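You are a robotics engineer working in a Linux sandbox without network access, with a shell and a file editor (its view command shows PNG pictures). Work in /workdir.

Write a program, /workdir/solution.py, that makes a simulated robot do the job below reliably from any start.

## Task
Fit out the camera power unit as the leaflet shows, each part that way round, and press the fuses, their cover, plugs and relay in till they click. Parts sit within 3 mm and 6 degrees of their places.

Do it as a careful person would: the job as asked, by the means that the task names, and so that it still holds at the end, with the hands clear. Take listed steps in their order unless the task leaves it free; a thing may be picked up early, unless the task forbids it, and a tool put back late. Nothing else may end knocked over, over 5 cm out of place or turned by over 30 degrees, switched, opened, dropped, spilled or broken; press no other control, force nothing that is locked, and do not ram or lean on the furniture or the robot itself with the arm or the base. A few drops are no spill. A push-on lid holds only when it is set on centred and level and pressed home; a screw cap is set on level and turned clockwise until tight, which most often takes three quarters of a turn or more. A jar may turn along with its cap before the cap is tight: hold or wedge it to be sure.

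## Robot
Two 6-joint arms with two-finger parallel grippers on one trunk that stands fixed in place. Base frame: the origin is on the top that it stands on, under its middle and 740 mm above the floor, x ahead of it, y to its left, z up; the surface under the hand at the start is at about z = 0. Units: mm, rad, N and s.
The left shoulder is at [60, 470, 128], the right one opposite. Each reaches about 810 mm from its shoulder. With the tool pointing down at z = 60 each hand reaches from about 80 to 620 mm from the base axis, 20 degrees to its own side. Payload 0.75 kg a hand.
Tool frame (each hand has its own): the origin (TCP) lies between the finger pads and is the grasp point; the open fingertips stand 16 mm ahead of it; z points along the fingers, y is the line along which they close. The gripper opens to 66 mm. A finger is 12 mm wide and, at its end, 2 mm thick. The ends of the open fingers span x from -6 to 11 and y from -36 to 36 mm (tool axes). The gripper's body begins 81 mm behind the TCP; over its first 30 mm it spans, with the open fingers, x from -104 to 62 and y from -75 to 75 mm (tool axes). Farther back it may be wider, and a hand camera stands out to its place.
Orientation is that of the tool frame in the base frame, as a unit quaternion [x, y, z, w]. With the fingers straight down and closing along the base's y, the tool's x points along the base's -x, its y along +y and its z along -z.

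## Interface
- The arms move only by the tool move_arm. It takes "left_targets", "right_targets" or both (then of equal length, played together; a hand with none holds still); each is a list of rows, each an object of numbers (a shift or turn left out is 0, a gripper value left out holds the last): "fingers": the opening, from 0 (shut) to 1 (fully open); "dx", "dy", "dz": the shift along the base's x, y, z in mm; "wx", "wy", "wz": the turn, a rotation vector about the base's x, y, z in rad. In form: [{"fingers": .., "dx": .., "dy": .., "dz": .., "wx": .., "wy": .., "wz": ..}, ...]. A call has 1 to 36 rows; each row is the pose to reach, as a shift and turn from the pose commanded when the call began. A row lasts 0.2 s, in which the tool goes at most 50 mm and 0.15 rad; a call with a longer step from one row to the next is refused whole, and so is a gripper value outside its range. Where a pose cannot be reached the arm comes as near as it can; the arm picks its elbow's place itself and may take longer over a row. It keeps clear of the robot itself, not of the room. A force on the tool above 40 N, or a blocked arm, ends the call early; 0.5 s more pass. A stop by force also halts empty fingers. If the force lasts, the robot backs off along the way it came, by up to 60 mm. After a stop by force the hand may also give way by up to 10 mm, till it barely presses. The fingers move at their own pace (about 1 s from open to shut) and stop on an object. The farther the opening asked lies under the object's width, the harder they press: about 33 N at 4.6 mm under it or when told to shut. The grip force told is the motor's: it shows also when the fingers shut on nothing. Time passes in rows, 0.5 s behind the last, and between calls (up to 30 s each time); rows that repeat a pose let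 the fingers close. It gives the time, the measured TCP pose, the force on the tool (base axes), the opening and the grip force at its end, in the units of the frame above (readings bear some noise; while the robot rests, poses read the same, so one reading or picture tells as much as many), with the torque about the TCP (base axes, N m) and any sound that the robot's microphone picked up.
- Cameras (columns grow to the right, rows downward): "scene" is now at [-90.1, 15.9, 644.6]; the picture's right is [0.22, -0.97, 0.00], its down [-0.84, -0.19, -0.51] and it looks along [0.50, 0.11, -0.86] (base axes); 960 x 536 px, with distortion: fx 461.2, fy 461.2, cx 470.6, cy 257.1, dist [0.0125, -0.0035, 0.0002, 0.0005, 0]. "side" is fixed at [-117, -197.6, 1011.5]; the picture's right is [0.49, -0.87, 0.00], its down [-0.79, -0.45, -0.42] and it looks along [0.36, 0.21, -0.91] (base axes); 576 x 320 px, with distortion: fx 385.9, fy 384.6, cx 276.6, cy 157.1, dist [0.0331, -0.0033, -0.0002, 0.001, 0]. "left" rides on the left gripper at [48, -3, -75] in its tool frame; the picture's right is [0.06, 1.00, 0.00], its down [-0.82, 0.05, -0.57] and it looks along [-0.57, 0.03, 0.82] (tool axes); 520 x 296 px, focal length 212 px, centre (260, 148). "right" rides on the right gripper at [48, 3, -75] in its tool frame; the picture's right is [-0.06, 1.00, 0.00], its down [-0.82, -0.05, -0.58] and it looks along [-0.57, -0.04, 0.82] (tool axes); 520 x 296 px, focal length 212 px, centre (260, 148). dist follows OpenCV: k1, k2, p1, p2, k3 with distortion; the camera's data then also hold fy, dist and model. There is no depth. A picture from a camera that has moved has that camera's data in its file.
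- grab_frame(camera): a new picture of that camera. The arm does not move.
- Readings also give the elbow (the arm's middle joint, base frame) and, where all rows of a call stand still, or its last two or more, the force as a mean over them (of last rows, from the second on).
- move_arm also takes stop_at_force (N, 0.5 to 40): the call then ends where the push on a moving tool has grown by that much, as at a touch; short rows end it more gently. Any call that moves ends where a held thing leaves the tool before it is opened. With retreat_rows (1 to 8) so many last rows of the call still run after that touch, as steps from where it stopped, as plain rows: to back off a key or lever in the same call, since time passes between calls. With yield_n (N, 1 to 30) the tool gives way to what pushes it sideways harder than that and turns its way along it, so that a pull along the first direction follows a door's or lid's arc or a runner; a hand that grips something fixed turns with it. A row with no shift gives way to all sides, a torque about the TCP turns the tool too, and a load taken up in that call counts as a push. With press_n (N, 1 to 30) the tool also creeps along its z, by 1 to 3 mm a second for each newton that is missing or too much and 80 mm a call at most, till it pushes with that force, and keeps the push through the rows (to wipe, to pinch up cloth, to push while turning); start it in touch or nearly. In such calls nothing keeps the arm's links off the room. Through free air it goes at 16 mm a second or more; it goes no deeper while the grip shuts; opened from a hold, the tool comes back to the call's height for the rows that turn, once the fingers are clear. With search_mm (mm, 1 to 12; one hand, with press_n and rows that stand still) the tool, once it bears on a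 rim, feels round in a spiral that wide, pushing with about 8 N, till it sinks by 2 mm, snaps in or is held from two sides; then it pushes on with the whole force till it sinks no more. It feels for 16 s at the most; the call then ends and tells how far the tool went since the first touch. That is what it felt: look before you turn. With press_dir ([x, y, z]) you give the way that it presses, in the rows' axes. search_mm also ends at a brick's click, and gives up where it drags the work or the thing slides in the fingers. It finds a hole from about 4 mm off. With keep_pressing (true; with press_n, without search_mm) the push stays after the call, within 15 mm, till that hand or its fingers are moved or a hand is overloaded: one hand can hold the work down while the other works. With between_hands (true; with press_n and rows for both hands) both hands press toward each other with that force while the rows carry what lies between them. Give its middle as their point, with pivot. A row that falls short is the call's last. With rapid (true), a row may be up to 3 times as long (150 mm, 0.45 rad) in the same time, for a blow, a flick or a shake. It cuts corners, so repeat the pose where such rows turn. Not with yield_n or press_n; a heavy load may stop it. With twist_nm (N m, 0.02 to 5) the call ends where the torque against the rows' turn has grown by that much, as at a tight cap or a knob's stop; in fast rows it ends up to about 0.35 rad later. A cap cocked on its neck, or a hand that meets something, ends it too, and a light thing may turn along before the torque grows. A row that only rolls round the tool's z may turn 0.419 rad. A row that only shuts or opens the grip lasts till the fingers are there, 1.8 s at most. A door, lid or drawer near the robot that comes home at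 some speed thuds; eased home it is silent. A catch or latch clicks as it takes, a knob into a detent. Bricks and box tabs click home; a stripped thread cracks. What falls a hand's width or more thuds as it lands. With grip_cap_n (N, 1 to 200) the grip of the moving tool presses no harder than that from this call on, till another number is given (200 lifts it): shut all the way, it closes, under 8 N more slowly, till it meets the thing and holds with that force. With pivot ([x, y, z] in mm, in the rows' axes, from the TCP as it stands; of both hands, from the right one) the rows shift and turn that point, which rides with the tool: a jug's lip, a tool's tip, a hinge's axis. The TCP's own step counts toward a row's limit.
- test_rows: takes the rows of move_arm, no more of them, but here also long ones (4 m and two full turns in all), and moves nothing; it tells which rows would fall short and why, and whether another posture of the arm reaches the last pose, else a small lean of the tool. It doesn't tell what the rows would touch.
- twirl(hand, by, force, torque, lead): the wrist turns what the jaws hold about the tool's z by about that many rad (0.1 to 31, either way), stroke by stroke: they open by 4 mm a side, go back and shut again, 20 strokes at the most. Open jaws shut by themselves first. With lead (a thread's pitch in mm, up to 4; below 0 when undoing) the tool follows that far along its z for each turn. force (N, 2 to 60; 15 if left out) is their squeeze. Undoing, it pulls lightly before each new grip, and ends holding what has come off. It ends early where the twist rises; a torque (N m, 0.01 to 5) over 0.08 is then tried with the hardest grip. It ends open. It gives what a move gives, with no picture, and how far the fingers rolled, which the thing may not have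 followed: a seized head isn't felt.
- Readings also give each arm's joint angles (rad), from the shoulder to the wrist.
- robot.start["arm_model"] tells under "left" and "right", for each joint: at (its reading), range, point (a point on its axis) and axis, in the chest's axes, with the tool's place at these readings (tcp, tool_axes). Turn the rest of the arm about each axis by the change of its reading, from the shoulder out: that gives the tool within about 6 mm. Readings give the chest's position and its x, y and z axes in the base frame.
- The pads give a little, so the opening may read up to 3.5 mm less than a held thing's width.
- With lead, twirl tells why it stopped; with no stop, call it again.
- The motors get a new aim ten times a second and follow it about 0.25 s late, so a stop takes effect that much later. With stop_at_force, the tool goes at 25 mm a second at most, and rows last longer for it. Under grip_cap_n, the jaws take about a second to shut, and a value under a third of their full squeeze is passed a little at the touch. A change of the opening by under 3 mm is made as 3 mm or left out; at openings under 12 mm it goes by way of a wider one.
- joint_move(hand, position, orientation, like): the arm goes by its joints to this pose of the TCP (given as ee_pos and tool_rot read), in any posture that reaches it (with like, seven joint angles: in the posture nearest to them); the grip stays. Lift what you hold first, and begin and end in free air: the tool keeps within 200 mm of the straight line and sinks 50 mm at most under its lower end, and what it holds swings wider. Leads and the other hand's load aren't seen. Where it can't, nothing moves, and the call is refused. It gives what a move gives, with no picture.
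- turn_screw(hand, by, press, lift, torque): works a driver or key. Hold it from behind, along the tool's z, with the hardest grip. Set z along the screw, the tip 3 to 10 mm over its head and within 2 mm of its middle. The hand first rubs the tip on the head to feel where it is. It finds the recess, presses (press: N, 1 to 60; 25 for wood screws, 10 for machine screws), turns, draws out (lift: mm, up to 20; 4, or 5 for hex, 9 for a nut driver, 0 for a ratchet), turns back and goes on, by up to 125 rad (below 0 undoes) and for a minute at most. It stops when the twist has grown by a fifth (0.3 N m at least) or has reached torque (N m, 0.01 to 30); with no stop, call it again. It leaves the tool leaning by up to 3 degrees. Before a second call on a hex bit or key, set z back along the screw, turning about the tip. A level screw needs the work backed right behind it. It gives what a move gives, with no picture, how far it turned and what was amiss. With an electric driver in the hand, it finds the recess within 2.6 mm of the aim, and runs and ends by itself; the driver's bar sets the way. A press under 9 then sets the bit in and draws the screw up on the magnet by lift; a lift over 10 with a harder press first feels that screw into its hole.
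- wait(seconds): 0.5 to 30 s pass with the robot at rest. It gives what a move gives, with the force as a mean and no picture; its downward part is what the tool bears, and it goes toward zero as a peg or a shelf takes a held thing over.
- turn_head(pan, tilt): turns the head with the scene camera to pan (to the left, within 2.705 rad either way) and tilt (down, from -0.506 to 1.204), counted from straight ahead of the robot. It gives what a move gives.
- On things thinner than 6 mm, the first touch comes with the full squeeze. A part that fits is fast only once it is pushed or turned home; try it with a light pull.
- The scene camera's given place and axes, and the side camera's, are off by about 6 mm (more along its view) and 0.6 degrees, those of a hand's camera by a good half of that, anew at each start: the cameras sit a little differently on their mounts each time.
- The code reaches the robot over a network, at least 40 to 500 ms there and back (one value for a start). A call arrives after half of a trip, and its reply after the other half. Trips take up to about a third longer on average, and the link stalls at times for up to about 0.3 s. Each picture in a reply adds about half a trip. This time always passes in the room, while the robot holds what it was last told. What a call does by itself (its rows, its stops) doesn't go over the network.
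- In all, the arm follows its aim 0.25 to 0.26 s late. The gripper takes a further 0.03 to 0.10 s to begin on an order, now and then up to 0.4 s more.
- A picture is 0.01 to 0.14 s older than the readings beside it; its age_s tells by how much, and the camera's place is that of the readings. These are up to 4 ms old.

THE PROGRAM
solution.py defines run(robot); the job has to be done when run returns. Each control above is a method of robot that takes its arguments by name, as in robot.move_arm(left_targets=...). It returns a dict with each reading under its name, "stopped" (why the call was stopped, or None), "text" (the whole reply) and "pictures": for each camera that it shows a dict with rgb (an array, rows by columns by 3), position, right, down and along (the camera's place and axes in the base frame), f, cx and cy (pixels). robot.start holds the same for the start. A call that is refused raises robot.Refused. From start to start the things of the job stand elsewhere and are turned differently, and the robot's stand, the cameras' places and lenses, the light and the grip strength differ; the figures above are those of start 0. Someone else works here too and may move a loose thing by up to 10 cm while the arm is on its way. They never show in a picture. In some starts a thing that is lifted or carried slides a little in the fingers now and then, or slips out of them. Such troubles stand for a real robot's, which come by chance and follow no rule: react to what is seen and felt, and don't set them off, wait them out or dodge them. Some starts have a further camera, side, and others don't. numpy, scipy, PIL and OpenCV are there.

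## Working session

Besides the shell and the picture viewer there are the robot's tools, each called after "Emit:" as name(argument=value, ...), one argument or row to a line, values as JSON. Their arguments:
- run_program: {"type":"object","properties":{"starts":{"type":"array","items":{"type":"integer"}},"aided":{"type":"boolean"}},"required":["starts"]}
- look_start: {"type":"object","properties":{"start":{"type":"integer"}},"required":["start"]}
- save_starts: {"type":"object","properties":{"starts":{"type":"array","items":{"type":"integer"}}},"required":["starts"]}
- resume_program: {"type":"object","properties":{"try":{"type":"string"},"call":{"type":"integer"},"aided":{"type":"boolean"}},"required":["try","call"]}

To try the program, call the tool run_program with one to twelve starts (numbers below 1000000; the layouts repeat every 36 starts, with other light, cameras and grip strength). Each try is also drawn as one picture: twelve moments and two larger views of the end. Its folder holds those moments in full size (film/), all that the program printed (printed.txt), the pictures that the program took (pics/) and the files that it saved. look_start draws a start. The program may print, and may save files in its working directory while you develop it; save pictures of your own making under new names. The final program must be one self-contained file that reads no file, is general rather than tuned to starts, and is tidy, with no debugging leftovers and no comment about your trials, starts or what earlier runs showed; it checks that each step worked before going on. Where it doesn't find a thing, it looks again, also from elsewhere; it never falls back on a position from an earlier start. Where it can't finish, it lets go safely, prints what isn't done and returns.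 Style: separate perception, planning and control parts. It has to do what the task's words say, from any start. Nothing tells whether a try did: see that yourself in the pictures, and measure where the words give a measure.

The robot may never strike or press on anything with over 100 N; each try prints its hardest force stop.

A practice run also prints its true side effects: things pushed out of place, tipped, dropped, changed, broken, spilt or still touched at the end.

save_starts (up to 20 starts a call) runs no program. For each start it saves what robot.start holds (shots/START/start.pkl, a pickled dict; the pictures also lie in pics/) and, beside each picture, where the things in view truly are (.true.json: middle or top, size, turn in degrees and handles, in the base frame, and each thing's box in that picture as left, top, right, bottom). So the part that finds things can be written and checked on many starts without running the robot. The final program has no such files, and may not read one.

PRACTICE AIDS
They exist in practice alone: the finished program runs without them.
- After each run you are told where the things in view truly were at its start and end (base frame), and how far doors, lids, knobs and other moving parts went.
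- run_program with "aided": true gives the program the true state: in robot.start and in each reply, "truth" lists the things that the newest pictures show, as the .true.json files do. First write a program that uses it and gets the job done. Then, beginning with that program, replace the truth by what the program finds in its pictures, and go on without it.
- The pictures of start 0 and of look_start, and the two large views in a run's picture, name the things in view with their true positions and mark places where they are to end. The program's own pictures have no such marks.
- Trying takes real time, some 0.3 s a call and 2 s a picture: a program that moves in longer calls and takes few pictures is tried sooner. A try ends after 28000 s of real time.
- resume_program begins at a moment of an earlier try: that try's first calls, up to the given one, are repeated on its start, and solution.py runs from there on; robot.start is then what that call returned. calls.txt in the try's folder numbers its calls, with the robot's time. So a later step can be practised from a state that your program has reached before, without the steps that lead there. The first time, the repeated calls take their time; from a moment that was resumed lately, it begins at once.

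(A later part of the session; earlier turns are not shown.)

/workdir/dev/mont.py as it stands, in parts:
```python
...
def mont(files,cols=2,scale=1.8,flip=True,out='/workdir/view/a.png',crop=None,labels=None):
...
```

```bash
cd /workdir; cat dev/track0.py dev/ba2.py; cat dev/mont.py truthlib.py
```

```text
import numpy as np, cv2
from scipy.spatial.transform import Rotation as Rot
def T_(p=(0,0,0),R=None):
    T=np.eye(4); T[:3,3]=p
    if R is not None: T[:3,:3]=R
    return T
def inv(T): return T_(-T[:3,:3].T@T[:3,3],T[:3,:3].T)
def app(T,P): return P@T[:3,:3].T+T[:3,3]
def expm(x): return T_(x[:3],Rot.from_rotvec(x[3:]).as_matrix())
def logm(T): return np.r_[T[:3,3],Rot.from_matrix(T[:3,:3]).as_rotvec()]
class Shape:
    def __init__(s,boxes,step=4.):
        s.lo=np.array([b[0] for b in boxes],float); s.hi=np.array([b[1] for b in boxes],float); s.col=np.array([b[2] for b in boxes],float)
        I=[];U=[];A=[];H=[]
        for i,(lo,hi) in enumerate(zip(s.lo,s.hi)):
            size=hi-lo
            for a in range(3):
                if size[a]<3.5: continue
                n=max(1,int(round((size[a]-2)/(step*(1+size[a]/60))))); b,c=(a+1)%3,(a+2)%3
                for ub in ((0,1) if size[b]>.3 else (1,)):
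                    for uc in ((0,1) if size[c]>.3 else (1,)):
                        for k in range(n):
                            u=np.zeros(3); u[b]=ub; u[c]=uc; u[a]=(1+(k+.5)*(size[a]-2)/n)/size[a]
                            I.append(i);U.append(u);A.append(a);H.append((size[a]-2)/n/2)
        s.I=np.array(I); s.U=np.array(U); s.dir=np.eye(3)[A]*np.array(H)[:,None]
        s.P=s.lo[s.I]+s.U*(s.hi-s.lo)[s.I]
    def cast(s,o,d):
        iv=(1/np.where(abs(d)<1e-9,1e-9,d)).astype('f4')[:,None]; a=(s.lo-o).astype('f4')*iv; b=(s.hi-o).astype('f4')*iv
        near=np.minimum(a,b); far=np.maximum(a,b)
        t=np.maximum(np.maximum(near[...,0],near[...,1]),near[...,2]); t[(t>np.minimum(np.minimum(far[...,0],far[...,1]),far[...,2]))|(t<0)]=np.inf
        i=t.argmin(1); k=np.arange(len(d)); return t[k,i],i,near[k,i].argmax(1)
class Pic:
    def __init__(s,pic,mask=None):
        s.rgb=pic['rgb'].astype('f4'); s.f=pic['f']; s.c=np.array([pic['cx']-.5,pic['cy']-.5]); s.mask=mask
        s.T=T_(pic['position'],Rot.from_matrix(np.c_[pic['right'],pic['down'],pic['along']]).as_matrix())
    def proj(s,P): return P[...,:2]/np.maximum(P[...,2:],1)*s.f+s.c
    def rays(s,uv): return np.c_[(uv-s.c)/s.f,np.ones(len(uv))]
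    def at(s,uv,im=None):
        sh=uv.shape[:-1]; m=uv.reshape(len(uv),-1,2).astype('f4')
        r=cv2.remap(s.rgb if im is None else im,m,None,cv2.INTER_LINEAR,borderMode=cv2.BORDER_REPLICATE); return r.reshape(sh+r.shape[2:])
TABLE=np.array([185,180,172.])
def shade(pic,sh,M,uv):
    W=inv(M); t,i,ax=sh.cast(W[:3,3],pic.rays(uv)@W[:3,:3].T)
    up=abs((pic.T@M)[2,:3])[ax]
    col=sh.col[i]*(.4+.6*up)[:,None]; col[np.isinf(t)]=TABLE
    return t,col
def samples(pic,sh,M):
    P=app(M,sh.P); uv=pic.proj(P); h,w=pic.rgb.shape[:2]
    k=np.flatnonzero((P[:,2]>20)&(uv[:,0]>4)&(uv[:,0]<w-5)&(uv[:,1]>4)&(uv[:,1]<h-5))
    if pic.mask is not None: k=k[pic.mask[uv[k,1].astype(int),uv[k,0].astype(int)]==0]
    t,_=shade(pic,sh,M,uv[k]); k=k[t>P[k,2]-.4]
    tan=pic.proj(P[k]+sh.dir[k]@M[:3,:3].T)-uv[k]; L=np.linalg.norm(tan,axis=1); n=tan[:,::-1]*[1,-1]/np.maximum(L,1e-6)[:,None]
    c=[shade(pic,sh,M,uv[k]+n*o)[1] for o in(-2,-.25,.25,2)]
    d=c[2]-c[1]; m=np.linalg.norm(d,axis=1)
    clean=(np.linalg.norm(c[0]-c[1],axis=1)<.35*m)&(np.linalg.norm(c[3]-c[2],axis=1)<.35*m)
    g=(m>12)&(L>.8)&clean
    return k[g],n[g],tan[g],d[g]/m[g,None],m[g]
def match(pic,uv,n,tan,d,m,R):
    o=np.arange(-R-1,R+1.01,.5)
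    pts=uv[:,None,None]+o[None,:,None,None]*n[:,None,None]+np.linspace(-.9,.9,5)[None,None,:,None]*tan[:,None,None]
    v=np.einsum('nokc,nc->no',pic.at(pts),d)/5
    g=(v[:,4:]-v[:,:-4]+v[:,3:-1]-v[:,1:-3])/3; o=o[2:-2]
    pk=(g[:,1:-1]>g[:,:-2])&(g[:,1:-1]>=g[:,2:])
    sc=np.where(pk,np.minimum(g[:,1:-1],m[:,None]*.5)*np.exp(-.5*(o[1:-1]/(R*.6))**2),-1); j=sc.argmax(1)+1; k=np.arange(len(uv))
    a,b,c=g[k,j-1],g[k,j],g[k,j+1]; off=o[j]+.25*(a-c)/np.minimum(a-2*b+c,-1e-6)
    return np.clip(off,-R,R),np.where(sc.max(1)>0,b,0)
def jac(pic,M,P,n):
    Q=app(M,P); z=Q[:,2]; g=np.c_[n,-(n*Q[:,:2]).sum(1)/z]*(pic.f/z)[:,None]@M[:3,:3]
    return np.c_[g,np.cross(P,g)]
def coarse(pic,sh,M,R=20):
    k,n,tan,d,m=samples(pic,sh,M); uv=pic.proj(app(M,sh.P[k])); im=cv2.GaussianBlur(pic.rgb,(0,0),1.8)
    s=np.arange(-R,R+1,2.); S=np.stack(np.meshgrid(s,s),-1).reshape(-1,2); best=None
    for a in(-.04,-.02,0,.02,.04):
        u=pic.c+(uv-pic.c)@np.array([[1,a],[-a,1]])
        v=np.einsum('nsc,nc->ns',pic.at((u+2*n)[:,None]+S,im)-pic.at((u-2*n)[:,None]+S,im),d)
        sc=np.tanh(v/(.3*m[:,None]+10)).sum(0); j=sc.argmax()
        if best is None or sc[j]>best[0]: best=(sc[j],a,S[j])
    _,a,s=best; z=np.median(app(M,sh.P[k])[:,2])
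    return expm(np.r_[s*z/pic.f,0,0,0,a])@M
def fit(pic,sh,M,ranges=(8,5,3,2,2),sig=(10,10,10,.06,.06,.06)):
    M0=M
    for R in ranges:
        k,n,tan,d,m=samples(pic,sh,M); P=sh.P[k]; uv=pic.proj(app(M,P)); off,st=match(pic,uv,n,tan,d,m,R); tgt=uv+n*off[:,None]
        w0=st**2/(st**2+8**2)
        for it in range(4):
            r=((tgt-pic.proj(app(M,P)))*n).sum(1); J=jac(pic,M,P,n); w=w0/(1+(r/(.22*R))**2)**2/.5**2; Pm=np.diag(1/np.square(sig))
            M=M@expm(np.linalg.solve(J.T@(J*w[:,None])+Pm,J.T@(w*r)-Pm@logm(inv(M0)@M)))
    return M,dict(k=k,n=n,tgt=tgt,w0=w0,r=r,good=np.mean((abs(r)<.8)&(st>4)))
def draw(pic,sh,M,s=3,info=None):
    im=cv2.resize(pic.rgb[:,:,::-1].astype('u1'),None,fx=s,fy=s,interpolation=cv2.INTER_CUBIC)
    k,n,tan,d,m=samples(pic,sh,M); uv=pic.proj(app(M,sh.P[k]))
    for a,b in zip(uv-tan*.7,uv+tan*.7): cv2.line(im,tuple(np.int32(((a+.5)*s-.5)*16)),tuple(np.int32(((b+.5)*s-.5)*16)),(255,0,255),1,cv2.LINE_AA,4)
    return im
import sys,pickle,glob; sys.path.insert(0,'/workdir/dev')
from track0 import *
import track0
from mont import mont
np.set_printoptions(precision=2,suppress=True,linewidth=200)
PAR=dict(floor=4,wall=3,wz=18,pcbz=10.6,px0=-90,px1=8,py0=-115,py1=115, bx=56,by=60,bw=53,bl=100,bt=4,bz=16,bf=7, cx=56,cy=-60,cw=44,cl=98,
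 fx=-16,fy=40,fw=27,fl=126,fz=22.6,pitch=34,sw=6.3,sl=21,sd=10, lx=-42,ly=40,lw=13,ll=23, kx=-66,ky=40,kw=10,kl=15,kt=2.5,kz=20.6,kf=12, rx=-30,ry=-76,ri=29,rt=3.3,rz=22.6,rf=14)
STEEL=(185,180,165);BLACK=(68,64,64);PCB=(55,125,65);SOCK=(105,200,110)
def box(x,y,w,l,z0,z1,c): return [((x-w/2,y-l/2,z0),(x+w/2,y+l/2,z1),c)]
def frame(x,y,w,l,t,z0,z1,c): return box(x-w/2-t/2,y,t,l+2*t,z0,z1,c)+box(x+w/2+t/2,y,t,l+2*t,z0,z1,c)+box(x,y-l/2-t/2,w,t,z0,z1,c)+box(x,y+l/2+t/2,w,t,z0,z1,c)
def chassis(p):
    g=type('P',(),p); b=box(0,0,199,249,0,g.floor,STEEL)+frame(0,0,200-2*g.wall,250-2*g.wall,g.wall,0,g.wz,(225,222,205))
    b+=[((g.px0,g.py0,g.pcbz-1.6),(g.px1,g.py1,g.pcbz),PCB)]
    for x,y,w,l in((g.bx,g.by,g.bw,g.bl),(g.cx,g.cy,g.cw,g.cl)): b+=frame(x,y,w,l,g.bt,g.floor,g.bz,BLACK)+box(x,y,w,l,2,g.bf,BLACK)
    t=(g.fw-g.sl)/2; b+=box(g.fx-g.fw/2+t/2,g.fy,t,g.fl,g.pcbz,g.fz,BLACK)+box(g.fx+g.fw/2-t/2,g.fy,t,g.fl,g.pcbz,g.fz,BLACK)
    ys=[g.fy-g.fl/2]+[g.fy+g.pitch*(i-1.5)+s*g.sw/2 for i in range(4) for s in(-1,1)]+[g.fy+g.fl/2]
    for a,c in zip(ys[::2],ys[1::2]): b+=box(g.fx,(a+c)/2,g.sl,c-a,g.pcbz,g.fz,BLACK)
    b+=box(g.fx,g.fy,g.sl,g.fl-2,g.pcbz,g.fz-g.sd,(35,33,33))
    for i,c in enumerate(((225,60,55),(240,175,75),(240,145,175),(150,85,190))):
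        y=g.ky+g.pitch*(i-1.5)
        b+=box(g.lx,g.ly+g.pitch*(i-1.5),g.lw,g.ll,g.pcbz,g.pcbz+.1,c)+frame(g.kx,y,g.kw,g.kl,g.kt,g.pcbz,g.kz,SOCK)+box(g.kx,y,g.kw,g.kl,9,g.kf,(75,150,80))
    b+=frame(g.rx,g.ry,g.ri,g.ri,g.rt,g.pcbz,g.rz,BLACK)+box(g.rx,g.ry,g.ri,g.ri,g.pcbz,g.rf,BLACK)
    return b
def bundle(build,par,names,pics,Ms,its=(5,5,3,3,3,2,2,2,2),sig=(10,10,10,.06,.06,.06)):
    par=dict(par)
    for it,R in enumerate(its):
        sh=Shape(build(par)); dP=[]
        for n in names:
            q=dict(par); q[n]+=.01; b=build(q); lo=np.array([x[0] for x in b]); hi=np.array([x[1] for x in b]); dP.append((lo[sh.I]+sh.U*(hi-lo)[sh.I]-sh.P)/.01)
        dP=np.array(dP); H=np.eye(len(names))*.3; g=np.zeros(len(names)); goods=[]
        for i,p in enumerate(pics):
            Ms[i],o=fit(p,sh,Ms[i],(R,R),sig); goods.append(o['good'])
            if o['good']<.3 and it>2: continue
            J=jac(p,Ms[i],sh.P[o['k']],o['n']); A=np.einsum('nc,pnc->np',J[:,:3],dP[:,o['k']]); w=o['w0']/(1+(o['r']/(.3*R))**2)**2
            JJ=J.T@(J*w[:,None])+1e-3*np.eye(6); JA=J.T@(A*w[:,None])
            H+=A.T@(A*w[:,None])-JA.T@np.linalg.solve(JJ,JA); g+=A.T@(w*o['r'])-JA.T@np.linalg.solve(JJ,J.T@(w*o['r']))
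        dx=np.linalg.solve(H,g)
        for n,v in zip(names,dx): par[n]+=v*1.2
    print('good',np.mean(goods),np.min(goods),'last step',abs(dx).max())
    print({k:round(float(v),2) for k,v in par.items()})
    return par
if __name__=='__main__':
    files=sorted(glob.glob('/workdir/runs/005_start10/chL*.pkl')); D=[pickle.load(open(f,'rb')) for f in files]
    _,Ms,mask=pickle.load(open('/workdir/dev/ba1.pkl','rb')); Ms=[M@T_((0,0,4.7)) for M in Ms]
    pics=[Pic(d['pic'],mask) for d in D]
    par=bundle(chassis,PAR,[n for n in PAR if n not in('sd','fz')],pics,Ms)
    sh=Shape(chassis(par)); W=T_((313,100,0)); out=[]
    for f in sorted(glob.glob('/workdir/runs/005_start10/st*.pkl')):
        d=pickle.load(open(f,'rb')); p=Pic(d['pic'],mask); D.append(d); pics.append(p)
        Ms.append(fit(p,sh,coarse(p,sh,inv(p.T)@W))[0])
    pickle.dump((par,[(d['read'],p.T,W@inv(M)) for d,p,M in zip(D,pics,Ms)]),open('/workdir/dev/ba2.pkl','wb'))
import cv2,numpy as np,sys
def mont(files,cols=2,scale=1.8,flip=True,out='/workdir/view/a.png',crop=None,labels=None):
    ims=[]
    for i,f in enumerate(files):
        im=cv2.imread(f) if isinstance(f,str) else f
        if flip and im.shape[1]==520: im=im[::-1,::-1]
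        if crop: im=im[crop[1]:crop[3],crop[0]:crop[2]]
        im=cv2.resize(im,None,fx=scale,fy=scale,interpolation=cv2.INTER_CUBIC)
        t=labels[i] if labels else (f.split('/')[-1][:-4] if isinstance(f,str) else '')
        cv2.putText(im,t,(5,16),0,.5,(0,255,255),1,cv2.LINE_AA); ims.append(im)
    H=max(i.shape[0] for i in ims); W=max(i.shape[1] for i in ims)
    ims=[np.pad(i,((0,H-i.shape[0]),(0,W-i.shape[1]),(0,0))) for i in ims]
    while len(ims)%cols: ims.append(np.zeros_like(ims[0]))
    cv2.imwrite(out,np.vstack([np.hstack(ims[i:i+cols]) for i in range(0,len(ims),cols)]))
if __name__=='__main__':
    import argparse
    a=argparse.ArgumentParser(); a.add_argument('f',nargs='+'); a.add_argument('-c',type=int,default=2); a.add_argument('-s',type=float,default=1.8); a.add_argument('-n',action='store_true'); a.add_argument('-o',default='/workdir/view/a.png'); a.add_argument('-r',type=int,nargs=4)
    a=a.parse_args(); mont(a.f,a.c,a.s,not a.n,a.o,a.r)
import json,glob
def things(s):
    out=[]
    for f in sorted(glob.glob(f'/workdir/shots/{s}/pics/*.true.json')):
        for t in json.load(open(f))['things']:
            if not any(u['name']==t['name'] and u['centre']==t['centre'] for u in out): out.append(t)
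    return out
```

View /workdir/start0/pics/000_scene.png

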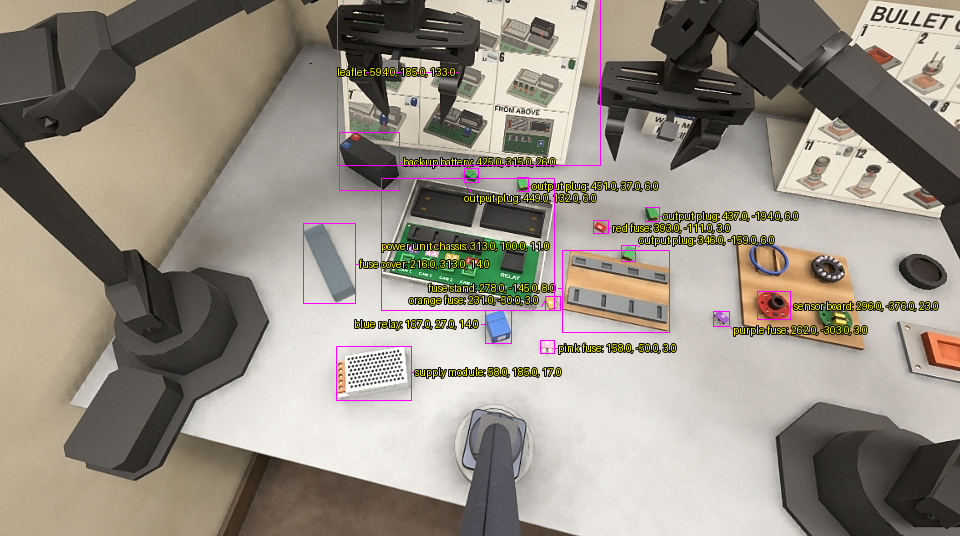

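```bash
cd /workdir; cat dev/an4.py dev/an5.py dev/ex4.py; head -60 layouts.txt; ls runs/005_start10 runs/006_start0 runs/007_start9
```

```text
import sys,pickle,glob,os; sys.path.insert(0,'/workdir/dev')
from track0 import *
from kin0 import *
from kin0 import _rz,_ry
from ba2 import chassis,bundle
from scipy.optimize import least_squares
np.set_printoptions(precision=2,suppress=True,linewidth=200)
par,_=pickle.load(open('/workdir/dev/ba2.pkl','rb')); sh=Shape(chassis(par)); W=T_((313,100,0))
if not os.path.exists('/workdir/dev/an4.pkl'):
    R={}
    for s in (9,11,15,16,19,22):
      for h in('left','right'):
        D=[pickle.load(open(f,'rb')) for f in sorted(glob.glob(f'/workdir/runs/007_start{s}/ch_{h}*.pkl'))]
        mx=np.percentile([d['pic']['rgb'].max(2) for d in D],85,axis=0); mask=cv2.dilate((mx<95).astype('u1'),np.ones((9,9))); L=[]
        for d in D:
            p=Pic(d['pic'],mask); M,o=fit(p,sh,coarse(p,sh,inv(p.T)@W,30)); r=d['read']
            L.append((ik(h,np.array(r[h+'_ee_pos']),Rot.from_quat(r[h+'_tool_rot']).as_matrix()),W@inv(M),o['good'],p,M))
        R[s,h]=L
    pickle.dump(R,open('/workdir/dev/an4.pkl','wb'))
R=pickle.load(open('/workdir/dev/an4.pkl','rb'))
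def mount(h):
    g=1 if h=='left' else -1
    z=np.array([-0.5745,0.0345*g,0.8178]); z/=np.linalg.norm(z); x=np.array([0.061*g,0.998,0.0]); x-=z*(x@z); x/=np.linalg.norm(x)
    return T_([47.9,-2.7*g,-75.0],np.c_[x,np.cross(z,x),z])
def grav(h,q):
    p,R,J=fk(h,q,True); c=p-R[:,2]*110-R[:,0]*8
    t=np.array([(J[:3,j]+np.cross(J[3:,j],c-p))[2] for j in range(6)])*-.001*9.8*0.9
    re=300*np.sin(q[1])+60*np.cos(q[1]); rw=300*np.cos(q[1]+q[2]-np.pi/2)
    t[1]+=.0098*(1.0*(re+rw/2)+.8*.6*re); t[2]+=.0098*1.0*rw/2
    return t
if __name__=='__main__':
  out={}
  for (s,h),L in R.items():
    L=[l for l in L if l[2]>.55]; X0=mount(h); G=[grav(h,l[0]) for l in L]
    def res(x):
        o=[]
        for (q,Tv,*_),g in zip(L,G):
            A=expm(np.r_[x[6:8],0,0,0,0])@T_(*fk(h,q+x[8:14]+x[14:20]*g+x[20:26]*np.tanh(g/.03)))@expm(x[:6]); B=Tv@inv(X0)
            o.append(np.r_[B[:3,3]-A[:3,3],Rot.from_matrix(B[:3,:3]@A[:3,:3].T).as_rotvec()*57.3*2])
        return np.array(o)
    raw=res(np.zeros(26)); rr=[]
    for k1,k2 in((1e4,1e4),(10,1e4),(10,30)):
        f=least_squares(lambda x:np.r_[res(x).ravel(),x[6:8]*.1,x[8:14]*5,x[14:20]*k1,x[20:]*k2,x[3:6]*30],np.zeros(26),loss='soft_l1'); rr.append(res(f.x).std(0))
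        if k2>100 and k1<100: x=f.x
    out[s,h]=x
    print(s,h[0],len(L),'raw %.1fmm %.1fdeg'%(np.linalg.norm(raw[:,:3],axis=1).mean(),np.linalg.norm(raw[:,3:],axis=1).mean()/2),'rms',np.array([np.linalg.norm(r[:3]) for r in rr]),'m',x[:3],x[3:6]*57.3,'b',x[6:8],'off',x[8:14]*57.3,'fl',x[15:19]*57.3)
  pickle.dump(out,open('/workdir/dev/an4b.pkl','wb'))
import sys,pickle; sys.path.insert(0,'/workdir/dev')
from kin0 import *
from an4 import grav
np.set_printoptions(precision=1,suppress=True,linewidth=200)
for s in (9,11,15,16,19,22):
    log=pickle.load(open(f'/workdir/runs/007_start{s}/log.pkl','rb')); rows=[]
    for kind,h,(p,R),r in log:
        if h!='left': continue
        qc=ik(h,p,R); qm=ik(h,np.array(r[h+'_ee_pos']),Rot.from_quat(r[h+'_tool_rot']).as_matrix())
        _,_,J=fk(h,qm,True); J=J.copy(); J[:3]/=1000
        rows.append((kind,qc,qm,J.T@np.r_[r[h+'_wrist_force'],r[h+'_ft_torque']],grav(h,qm),r['clock']))
    E=np.array([r[2]-r[1] for r in rows]); TQ=np.array([r[3] for r in rows]); G=np.array([r[4] for r in rows]); QC=np.array([r[1] for r in rows])
    print('start',s)
    for j in range(6):
        A=np.c_[TQ[:,j],G[:,j],np.ones(len(E))]; k=np.linalg.lstsq(A,E[:,j],rcond=None)[0]
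        d=np.diff(QC[:,j],prepend=QC[0,j]); big=abs(d)>.06; B=np.c_[-np.sign(d),G[:,j],np.ones(len(E))][big]; k2=np.linalg.lstsq(B,E[big,j],rcond=None)[0]
        if s in(9,11,15): print('  j',j,'e=',k*1e3,'res %.1f'%(1e3*np.std(E[:,j]-A@k)),' | big moves w,g,c',k2*1e3,'res %.1f'%(1e3*np.std(E[big,j]-B@k2)))
        else: print('  w%d %.1f'%(j,k2[0]*1e3),end='')
    if s==11:
        for i,r in enumerate(rows):
            if r[0] in('step','wait'): print(r[0],'dcmd',(r[1]-rows[i-1][1])*1e3,'dq',(r[2]-rows[i-1][2])*1e3,'err',E[i]*1e3)
def run(robot):
    e=Ex(robot); log=[]; out=open('log.txt','w')
    def rec(kind,h): log.append((kind,h,e.cmd[h],{k:v for k,v in e.last.items() if k!='pictures'}))
    def jm(h,p,R):
        e.last=robot.joint_move(hand=h,position=list(map(float,p)),orientation=list(map(float,Rot.from_matrix(R).as_quat()))); e.cmd[h]=(np.array(p,float),R); rec('jm',h); print(e.last['text'][:150],file=out)
    jm('right',[330,-330,200],rz(.3)@DOWN); jm('left',[330,330,200],rz(-.3)@DOWN)
    rng=np.random.default_rng(0)
    for h,g in(('left',1),('right',-1)):
        if g<0: travel(e,'left',[330,380,200],rz(-.3)@DOWN)
        views=[]
        while len(views)<14:
            t=np.array([rng.uniform(250,370),rng.uniform(30,170) if g>0 else rng.uniform(0,90),10]); yaw=g*rng.uniform(-170,70); tilt=rng.uniform(-35,35); side=rng.uniform(-25,25)
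            R=rz(yaw*D)@rx(side*D)@ry(tilt*D)@DOWN
            p=view(h,t,R,rng.choice([150,170,220]),(260,110)); H=hull_pts(p,R)
            if ok(h,p,R,.2) and low(p,R)>62 and H[:,0].max()<500 and np.hypot(H[:,0],H[:,1]).min()>130 and p[1]<230 and ik(h,p,R)[1]>-.15 and ik(h,p,R)[4]>.5: views.append((ik(h,p,R)[5],p,R))
        views.sort(key=lambda v:-v[0])
        for i,(yaw,p,R) in enumerate(views):
            travel(e,h,p,R,zmin=60); rec('view',h); e.snap(h,f'ch_{h}{i:02d}')
        travel(e,h,[180,g*140,110],rz(-g*1.9)@DOWN,zmin=60)
        for f in(1,.8,.6,.45,.3,.15,0):
            play(e,h,[e.cmd[h]]*2,fingers=f); rec('fing',h); e.snap(h,f'fing_{h}{int(f*100):03d}')
        play(e,h,[e.cmd[h]],fingers=1)
        if g>0:
            q=ik(h,np.array([290,130,100.]),rz(-1)@DOWN); travel(e,h,*fk(h,q)); rec('move',h)
            for k in range(24):
                qq=q+rng.choice([-1,1],6)*rng.uniform(0,.045,6)*(k%3>0); play(e,h,[fk(h,qq)]*(1+k%2*2)); rec('step',h)
                if k%4==1: e.last=robot.wait(seconds=3); rec('wait',h)
    travel(e,'right',[330,-90,130],DOWN)
    for nm,R in(('a',DOWN),('b',rz(np.pi/2)@DOWN),('c',rz(np.pi)@DOWN)):
        travel(e,'right',[330,-90,130],R); RL=rz(-np.pi/2)@ry(-55*D)@DOWN
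        travel(e,'left',view('left',[330,-90,175],RL,225,(260,105)),RL); rec('grip','left'); e.snap('left','grip_'+nm)
    travel(e,'left',[330,330,200],rz(-.3)@DOWN)
    e.last=robot.move_arm(left_targets=[dict(dz=45.*i) for i in range(1,9)]); print(e.last['stopped'],e.last['text'][:500],file=out)
    print(robot.test_rows(left_targets=[dict(dx=145.*i) for i in range(1,3)]),file=out)
    pickle.dump(log,open('log.pkl','wb')); out.close()
--- 0 ['scene', 'right', 'left', 'side'] [0.223, 1.038] [-90.1  15.9 644.6] [310.3, 171.6, 282.2] [335.6, -112.8, 244.5]
    supply module [58.0, 185.0, 17.0] [99.0, 52.0, 34.0] -68.0 0 
    backup battery [425.0, 315.0, 26.0] [97.0, 43.0, 52.0] 66.0 0 
    purple fuse [262.0, -303.0, 3.0] [5.0, 19.0, 19.0] 141.0 90 
    pink fuse [158.0, -50.0, 3.0] [5.0, 19.0, 19.0] -170.0 90 
    orange fuse [231.0, -50.0, 3.0] [5.0, 19.0, 19.0] -62.0 90 
    red fuse [393.0, -111.0, 3.0] [5.0, 19.0, 19.0] -25.0 90 
    output plug [449.0, 132.0, 6.0] [16.0, 12.0, 23.0] 156.0 90 
    output plug [346.0, -159.0, 6.0] [16.0, 12.0, 23.0] -103.0 90 
    output plug [451.0, 37.0, 6.0] [16.0, 12.0, 23.0] -66.0 90 
    output plug [437.0, -194.0, 6.0] [16.0, 12.0, 23.0] -71.0 90 
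    blue relay [167.0, 27.0, 14.0] [28.0, 28.0, 36.0] 30.0 90 
    fuse cover [216.0, 313.0, 14.0] [133.0, 34.0, 28.0] -138.0 0 
    fuse stand [278.0, -145.0, 8.0] [160.0, 110.0, 15.0] -90.0 0 
    power unit chassis [313.0, 100.0, 11.0] [250.0, 200.0, 23.0] -90.0 0 
    leaflet [594.0, 185.0, 133.0] [420.0, 193.0, 265.0] -85.0 0 
    sensor board [296.0, -376.0, 23.0] [46.0, 46.0, 14.0] -90.0 0 
--- 1 ['scene', 'right', 'left', 'side'] [0.351, 1.068] [-96.1  23.4 645. ] [344.9, 83.0, 240.4] [355.6, -220.3, 238.5]
    supply module [250.0, 389.0, 17.0] [99.0, 52.0, 34.0] 155.0 0 
    backup battery [125.0, 2.0, 26.0] [97.0, 43.0, 52.0] 4.0 0 
    purple fuse [481.0, -242.0, 3.0] [5.0, 19.0, 19.0] 131.0 90 
    pink fuse [249.0, -210.0, 6.0] [5.0, 19.0, 19.0] -84.0 110 
    orange fuse [361.0, -206.0, 6.0] [5.0, 19.0, 19.0] 1.0 110 
    red fuse [424.0, -159.0, 3.0] [5.0, 19.0, 19.0] -32.0 90 
    output plug [182.0, -187.0, 6.0] [16.0, 12.0, 23.0] -123.0 90 
    output plug [99.0, -121.0, 6.0] [16.0, 12.0, 23.0] -77.0 90 
    output plug [163.0, -130.0, 6.0] [16.0, 12.0, 23.0] -87.0 90 
    output plug [524.0, -204.0, 6.0] [16.0, 12.0, 23.0] 21.0 90 
    blue relay [503.0, 165.0, 14.0] [28.0, 28.0, 36.0] 145.0 90 
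    fuse cover [419.0, 331.0, 14.0] [133.0, 34.0, 28.0] -70.0 0 
    power unit chassis [313.0, 100.0, 11.0] [250.0, 200.0, 23.0] -90.0 0 
    fuse stand [302.0, -126.0, 8.0] [160.0, 110.0, 15.0] -91.0 0 
    sealing ring [380.0, -376.0, 18.0] [58.0, 58.0, 4.0] -90.0 0 
    sensor board [296.0, -376.0, 23.0] [46.0, 46.0, 14.0] -90.0 0 
--- 2 ['scene', 'right', 'left', 'side'] [0.093, 1.079] [-93.    6.3 644.3] [276.6, 314.5, 329.3] [395.9, -469.8, 204.7]
    supply module [238.0, 414.0, 17.0] [99.0, 52.0, 34.0] 153.0 0 
    backup battery [360.0, 402.0, 26.0] [97.0, 43.0, 52.0] -67.0 0 
    purple fuse [340.0, -56.0, 6.0] [5.0, 19.0, 19.0] 20.0 100 
    pink fuse [316.0, -184.0, 3.0] [5.0, 19.0, 19.0] 64.0 90 
    orange fuse [374.0, 32.0, 3.0] [5.0, 19.0, 19.0] -1.0 90 
    red fuse [139.0, 158.0, 3.0] [5.0, 19.0, 19.0] 98.0 90 
    output plug [83.0, -70.0, 6.0] [16.0, 12.0, 23.0] 88.0 90 
    output plug [70.0, 78.0, 6.0] [16.0, 12.0, 23.0] 108.0 90 
    output plug [116.0, 258.0, 6.0] [16.0, 12.0, 23.0] 17.0 90 
    output plug [75.0, 143.0, 6.0] [16.0, 12.0, 23.0] -1.0 90 
    blue relay [378.0, -122.0, 14.0] [28.0, 28.0, 36.0] 174.0 90 
    fuse cover [515.0, 535.0, 14.0] [133.0, 34.0, 28.0] 142.0 0 
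    diode ring [380.0, -364.0, 19.0] [46.0, 46.0, 6.0] -90.0 0 
    power board [296.0, -364.0, 21.0] [46.0, 46.0, 11.0] -90.0 0 
    ribbed parts board [338.0, -320.0, 8.0] [170.0, 160.0, 16.0] -90.0 0 
    tail cap [403.0, -655.0, 39.0] [58.0, 58.0, 77.0] -78.0 0 
--- 3 ['scene', 'right', 'left', 'side'] [0.295, 0.935] [-86.4  22.4 654.7] [388.3, 245.5, 210.9] [345.3, -78.0, 210.5]
    supply module [82.0, 257.0, 17.0] [99.0, 52.0, 34.0] 82.0 0 
    backup battery [358.0, 322.0, 26.0] [97.0, 43.0, 52.0] -169.0 0 
    purple fuse [172.0, -57.0, 3.0] [5.0, 19.0, 19.0] 153.0 90 
    pink fuse [455.0, -65.0, 3.0] [5.0, 19.0, 19.0] 19.0 90 
    orange fuse [381.0, -78.0, 3.0] [5.0, 19.0, 19.0] 49.0 90 
    red fuse [183.0, -131.0, 3.0] [5.0, 19.0, 19.0] 74.0 90 
    output plug [146.0, -182.0, 6.0] [16.0, 12.0, 23.0] 43.0 90 
    output plug [473.0, -109.0, 6.0] [16.0, 12.0, 23.0] -3.0 90 
runs/005_start10:
calls.txt
chL00.pkl
chL00.png
chL01.pkl
chL01.png
chL02.pkl
chL02.png
chL03.pkl
chL03.png
chL04.pkl
chL04.png
chL05.pkl
chL05.png
chL06.pkl
chL06.png
chL07.pkl
chL07.png
chL08.pkl
chL08.png
chL09.pkl
chL09.png
chL10.pkl
chL10.png
chL11.pkl
chL11.png
chL12.pkl
chL12.png
chL13.pkl
chL13.png
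chL14.pkl
chL14.png
chL15.pkl
chL15.png
chL16.pkl
chL16.png
chL17.pkl
chL17.png
chL18.pkl
chL18.png
chL19.pkl
chL19.png
chL20.pkl
chL20.png
chL21.pkl
chL21.png
chL22.pkl
chL22.png
chL23.pkl
chL23.png
chL24.pkl
chL24.png
chL25.pkl
chL25.png
chL26.pkl
chL26.png
chL27.pkl
chL27.png
chL28.pkl
chL28.png
chL29.pkl
chL29.png
chL30.pkl
chL30.png
chL31.pkl
chL31.png
chL32.pkl
chL32.png
chL33.pkl
chL33.png
chL34.pkl
chL34.png
chL35.pkl
chL35.png
chL36.pkl
chL36.png
chL37.pkl
chL37.png
chL38.pkl
chL38.png
chL39.pkl
chL39.png
chL40.pkl
chL40.png
chL41.pkl
chL41.png
chL42.pkl
chL42.png
chL43.pkl
chL43.png
chL44.pkl
chL44.png
chL45.pkl
chL45.png
chL46.pkl
chL46.png
chL47.pkl
chL47.png
chL48.pkl
chL48.png
chL49.pkl
chL49.png
film
film.png
leaf00_0.pkl
leaf00_0.png
leaf00_1.pkl
leaf00_1.png
leaf00_2.pkl
leaf00_2.png
leaf01_0.pkl
leaf01_0.png
leaf01_1.pkl
leaf01_1.png
leaf01_2.pkl
leaf01_2.png
leaf02_0.pkl
leaf02_0.png
leaf02_1.pkl
leaf02_1.png
leaf02_2.pkl
leaf02_2.png
leaf10_0.pkl
leaf10_0.png
leaf10_1.pkl
leaf10_1.png
leaf10_2.pkl
leaf10_2.png
leaf11_0.pkl
leaf11_0.png
leaf11_1.pkl
leaf11_1.png
leaf11_2.pkl
leaf11_2.png
leaf12_0.pkl
leaf12_0.png
leaf12_1.pkl
leaf12_1.png
leaf12_2.pkl
leaf12_2.png
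leaf20_0.pkl
leaf20_0.png
leaf20_1.pkl
leaf20_1.png
leaf20_2.pkl
leaf20_2.png
leaf21_0.pkl
leaf21_0.png
leaf21_1.pkl
leaf21_1.png
leaf21_2.pkl
leaf21_2.png
leaf22_0.pkl
leaf22_0.png
leaf22_1.pkl
leaf22_1.png
leaf22_2.pkl
leaf22_2.png
log.pkl
pics
printed.txt
solution.py
st00.pkl
st00.png
st01.pkl
st01.png
st02.pkl
st02.png
st03.pkl
st03.png
st04.pkl
st04.png
st05.pkl
st05.png
st06.pkl
st06.png
st07.pkl
st07.png
st08.pkl
st08.png
st09.pkl
st09.png
st10.pkl
st10.png
st11.pkl
st11.png
st12.pkl
st12.png
st13.pkl
st13.png
st14.pkl
st14.png
st15.pkl
st15.png
st16.pkl
st16.png
st17.pkl
st17.png
st18.pkl
st18.png
st19.pkl
st19.png
st20.pkl
st20.png
st21.pkl
st21.png
st22.pkl
st22.png
st23.pkl
st23.png
st24.pkl
st24.png
st25.pkl
st25.png
st26.pkl
st26.png
st27.pkl
st27.png
st28.pkl
st28.png
st29.pkl
st29.png
st30.pkl
st30.png
st31.pkl
st31.png
st32.pkl
st32.png
st33.pkl
st33.png
st34.pkl
st34.png
st35.pkl
st35.png
st36.pkl
st36.png
st37.pkl
st37.png
st38.pkl
st38.png
st39.pkl
st39.png
st40.pkl
st40.png
st41.pkl
st41.png
st42.pkl
st42.png
st43.pkl
st43.png
st44.pkl
st44.png
st45.pkl
st45.png
st46.pkl
st46.png
st47.pkl
st47.png
st48.pkl
st48.png
st49.pkl
st49.png
st50.pkl
st50.png
st51.pkl
st51.png
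st52.pkl
st52.png
st53.pkl
st53.png
st54.pkl
st54.png
st55.pkl
st55.png
st56.pkl
st56.png
st57.pkl
st57.png
st58.pkl
st58.png
st59.pkl
st59.png
st60.pkl
st60.png
st61.pkl
st61.png
st62.pkl
st62.png
st63.pkl
st63.png
st64.pkl
st64.png
st65.pkl
st65.png
st66.pkl
st66.png
st67.pkl
st67.png
st68.pkl
st68.png
st69.pkl
st69.png
st70.pkl
st70.png
st71.pkl
st71.png
st72.pkl
st72.png
st73.pkl
st73.png
st74.pkl
st74.png
st75.pkl
st75.png
st76.pkl
st76.png
st77.pkl
st77.png
st78.pkl
st78.png
st79.pkl
st79.png
st80.pkl
st80.png
st81.pkl
st81.png
st82.pkl
st82.png
st83.pkl
st83.png

runs/006_start0:
backup_battery0_0.pkl
backup_battery0_0.png
backup_battery0_1.pkl
backup_battery0_1.png
backup_battery0_2.pkl
backup_battery0_2.png
backup_battery0_3.pkl
backup_battery0_3.png
backup_battery0_4.pkl
backup_battery0_4.png
backup_battery0_5.pkl
backup_battery0_5.png
backup_battery0_6.pkl
backup_battery0_6.png
blue_relay1_0.pkl
blue_relay1_0.png
blue_relay1_1.pkl
blue_relay1_1.png
blue_relay1_2.pkl
blue_relay1_2.png
blue_relay1_3.pkl
blue_relay1_3.png
blue_relay1_4.pkl
blue_relay1_4.png
blue_relay1_5.pkl
blue_relay1_5.png
blue_relay1_6.pkl
blue_relay1_6.png
calls.txt
film
film.png
fuse_cover0_0.pkl
fuse_cover0_0.png
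fuse_cover0_1.pkl
fuse_cover0_1.png
fuse_cover0_2.pkl
fuse_cover0_2.png
fuse_cover0_3.pkl
fuse_cover0_3.png
fuse_stand0_0.pkl
fuse_stand0_0.png
fuse_stand0_1.pkl
fuse_stand0_1.png
fuse_stand0_2.pkl
fuse_stand0_2.png
fuse_stand0_3.pkl
fuse_stand0_3.png
orange_fuse1_0.pkl
orange_fuse1_0.png
orange_fuse1_1.pkl
orange_fuse1_1.png
orange_fuse1_2.pkl
orange_fuse1_2.png
orange_fuse1_3.pkl
orange_fuse1_3.png
output_plug1_0.pkl
output_plug1_0.png
output_plug1_1.pkl
output_plug1_1.png
output_plug1_2.pkl
output_plug1_2.png
output_plug1_3.pkl
output_plug1_3.png
output_plug2_0.pkl
output_plug2_0.png
output_plug2_1.pkl
output_plug2_1.png
output_plug2_2.pkl
output_plug2_2.png
output_plug2_3.pkl
output_plug2_3.png
pics
pink_fuse1_0.pkl
pink_fuse1_0.png
pink_fuse1_1.pkl
pink_fuse1_1.png
pink_fuse1_2.pkl
pink_fuse1_2.png
pink_fuse1_3.pkl
pink_fuse1_3.png
printed.txt
purple_fuse1_0.pkl
purple_fuse1_0.png
purple_fuse1_1.pkl
purple_fuse1_1.png
purple_fuse1_2.pkl
purple_fuse1_2.png
purple_fuse1_3.pkl
purple_fuse1_3.png
red_fuse1_0.pkl
red_fuse1_0.png
red_fuse1_1.pkl
red_fuse1_1.png
red_fuse1_2.pkl
red_fuse1_2.png
red_fuse1_3.pkl
red_fuse1_3.png
solution.py
supply_module0_0.pkl
supply_module0_0.png
supply_module0_1.pkl
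supply_module0_1.png
supply_module0_2.pkl
supply_module0_2.png
supply_module0_3.pkl
supply_module0_3.png
supply_module0_4.pkl
supply_module0_4.png
supply_module0_5.pkl
supply_module0_5.png
supply_module0_6.pkl
supply_module0_6.png

runs/007_start9:
calls.txt
ch_left00.pkl
ch_left00.png
ch_left01.pkl
ch_left01.png
ch_left02.pkl
ch_left02.png
ch_left03.pkl
ch_left03.png
ch_left04.pkl
ch_left04.png
ch_left05.pkl
ch_left05.png
ch_left06.pkl
ch_left06.png
ch_left07.pkl
ch_left07.png
ch_left08.pkl
ch_left08.png
ch_left09.pkl
ch_left09.png
ch_left10.pkl
ch_left10.png
ch_left11.pkl
ch_left11.png
ch_left12.pkl
ch_left12.png
ch_left13.pkl
ch_left13.png
ch_right00.pkl
ch_right00.png
ch_right01.pkl
ch_right01.png
ch_right02.pkl
ch_right02.png
ch_right03.pkl
ch_right03.png
ch_right04.pkl
ch_right04.png
ch_right05.pkl
ch_right05.png
ch_right06.pkl
ch_right06.png
ch_right07.pkl
ch_right07.png
ch_right08.pkl
ch_right08.png
ch_right09.pkl
ch_right09.png
ch_right10.pkl
ch_right10.png
ch_right11.pkl
ch_right11.png
ch_right12.pkl
ch_right12.png
ch_right13.pkl
ch_right13.png
film
film.png
fing_left000.pkl
fing_left000.png
fing_left015.pkl
fing_left015.png
fing_left030.pkl
fing_left030.png
fing_left045.pkl
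fing_left045.png
fing_left060.pkl
fing_left060.png
fing_left080.pkl
fing_left080.png
fing_left100.pkl
fing_left100.png
fing_right000.pkl
fing_right000.png
fing_right015.pkl
fing_right015.png
fing_right030.pkl
fing_right030.png
fing_right045.pkl
fing_right045.png
fing_right060.pkl
fing_right060.png
fing_right080.pkl
fing_right080.png
fing_right100.pkl
fing_right100.png
grip_a.pkl
grip_a.png
grip_b.pkl
grip_b.png
grip_c.pkl
grip_c.png
log.pkl
log.txt
pics
printed.txt
solution.py
```

```bash
cd /workdir; python3 dev/mont.py runs/007_start9/fing_left100.png runs/007_start9/fing_left030.png runs/007_start9/fing_left000.png runs/007_start9/ch_left03.png runs/007_start9/grip_a.png runs/007_start9/grip_b.png -c 2 -s 1.6
```

```text
(no output)
```

View /workdir/view/a.png

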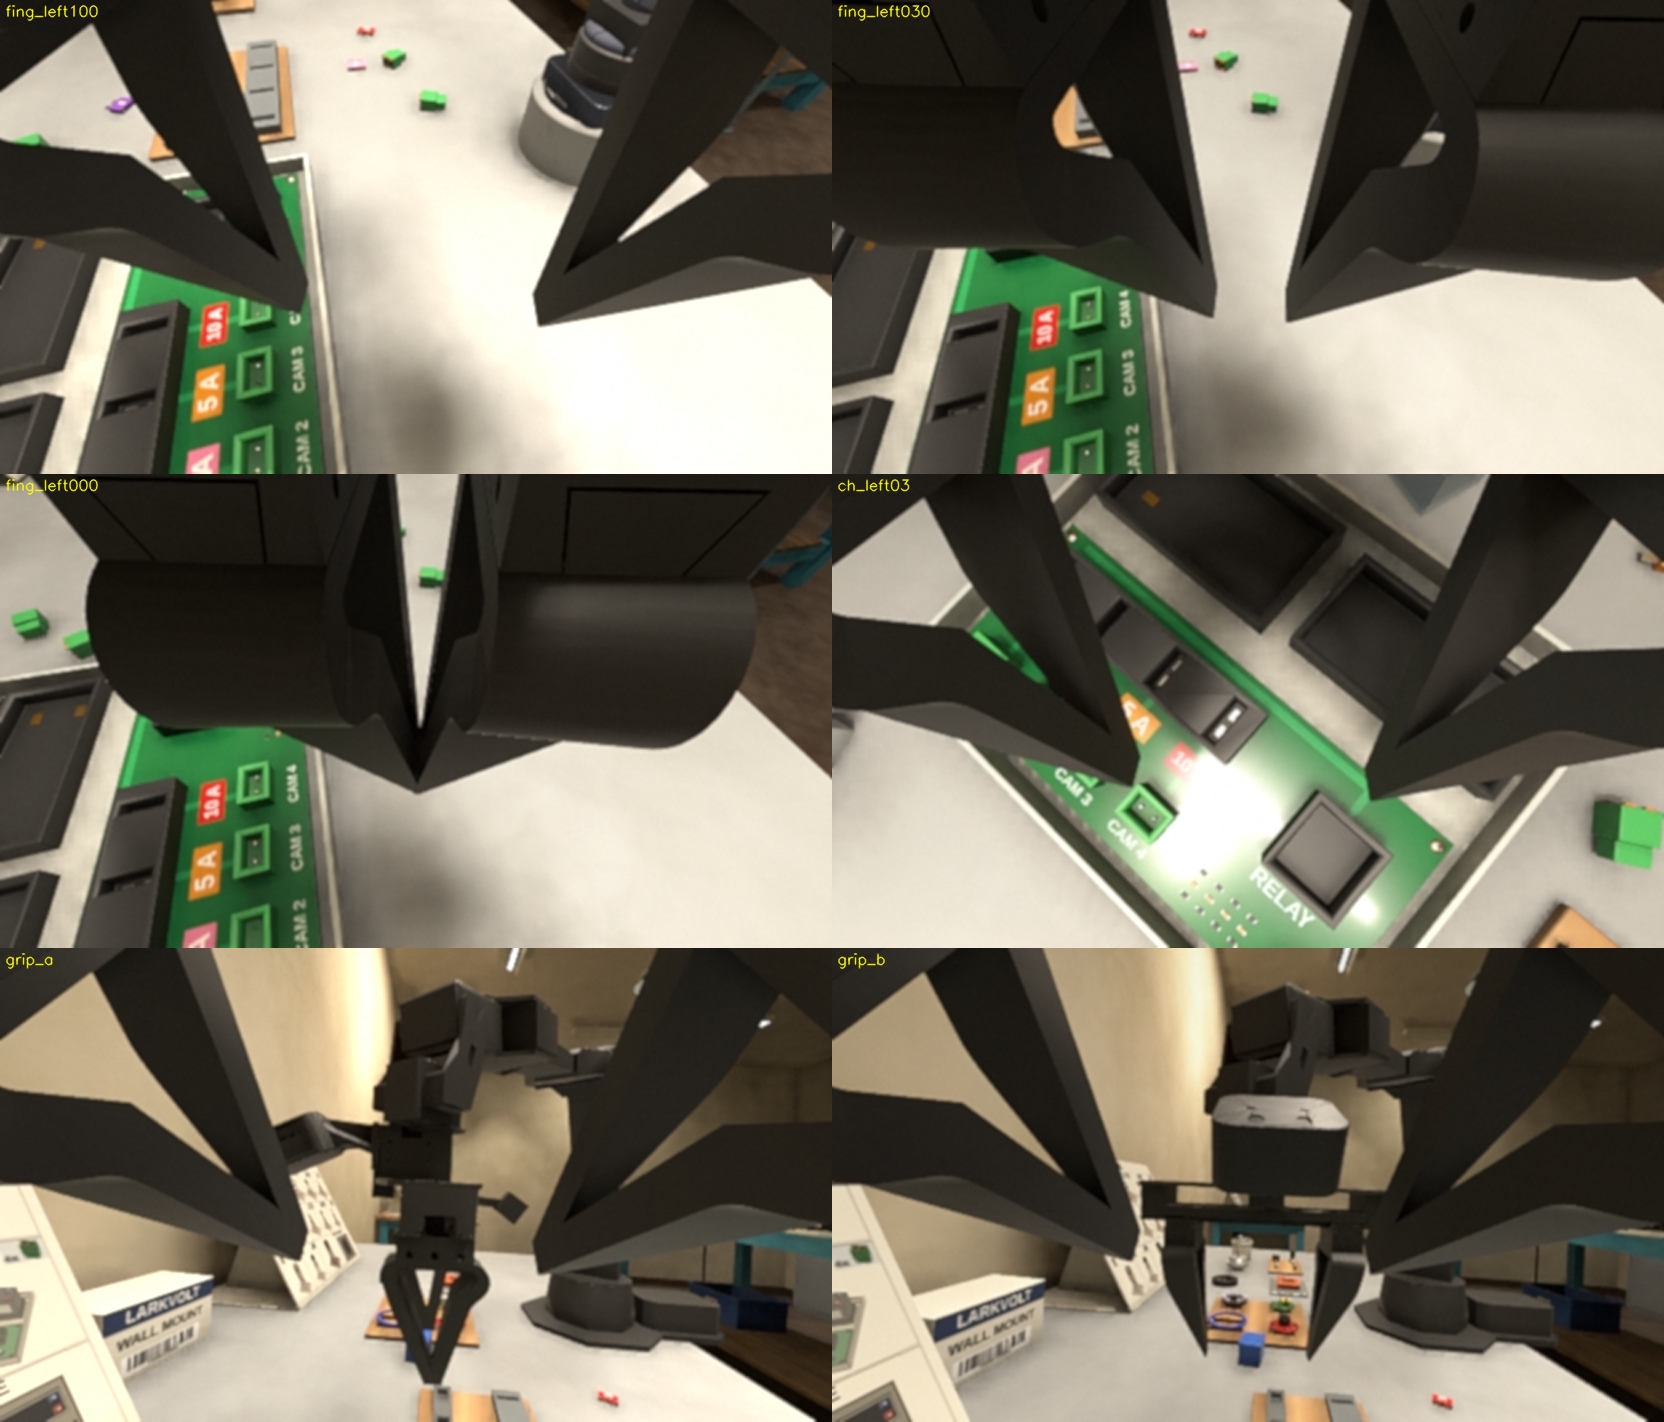

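```bash
cd /workdir; cat dev/ex3.py; python3 - <<'E'
import glob,pickle,sys,cv2,numpy as np
sys.path.insert(0,'dev')
from mont import mont
ims=[];lab=[]
for s in (0,3,7,8):
    for f in sorted(glob.glob(f'runs/006_start{s}/*fuse1_*.png')):
        k=int(f[-5])
        if k in(0,2): 
            im=cv2.imread(f); ims.append(im[40:150,205:315]); lab.append(f'{s} '+f.split('/')[-1][:3]+str(k))
mont(ims,8,1.9,False,labels=lab); print(len(ims))
E
```

```text
def run(robot):
    e=Ex(robot); log=[]
    T=robot.start['truth']
    if isinstance(T,dict): T=T.get('things',T)
    print(type(T),str(T)[:300])
    for h in PARK: travel(e,h,*PARK[h])
    rng=np.random.default_rng(1)
    todo={'left':[],'right':[]}; cnt={}
    for t in T:
        n=t['name']
        if not any(k in n for k in('fuse','plug','relay','supply','battery')): continue
        c=np.array(t['centre'],float); big=max(t['size'])>50
        cand=[]
        for h in PARK:
          for yaw in range(-180,180,15):
            for tilt in (-25,-10,5,25):
                R=rz(yaw*D)@ry(tilt*D)@DOWN
                for dist in ((170,190) if big else (125,140)):
                    p=view(h,c,R,dist,(260,110)); H=hull_pts(p,R)
                    if low(p,R)>(62 if big else 28) and H[:,0].max()<530 and np.hypot(H[:,0],H[:,1]).min()>110 and H[:,1].max()<560 and low(p,R)>(62 if (H[:8,1].max()>230) else 0) and ok(h,p,R,.15):
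                        v=R@cam_mount(h)[1][:,2]; cand.append((h,p,R,v)); break
        if not cand: continue
        sel=[cand[0]]
        for k in range(3 if 'fuse' in n or 'plug' in n else 6):
            sel.append(max(cand,key=lambda a:min(np.linalg.norm(a[3]-b[3]) for b in sel)))
        if 'relay' in n or 'plug' in n or 'fuse' in n and not big:
          cnt[n]=cnt.get(n,0)+1
          if cnt[n]>2: continue
        nm=n.replace(' ','_')+str(cnt.get(n,0))
        for k,(h,p,R,v) in enumerate(sorted(sel,key=lambda a:ik(a[0],a[1],a[2])[5])): todo[h].append((f'{nm}_{k}',p,R))
    for h in PARK:
        for nm,p,R in todo[h]:
            far=np.linalg.norm(p-e.cmd[h][0])>110
            travel(e,h,p,R,zmin=90 if far else None); e.snap(h,nm)
        travel(e,h,*PARK[h],zmin=90)
32
```

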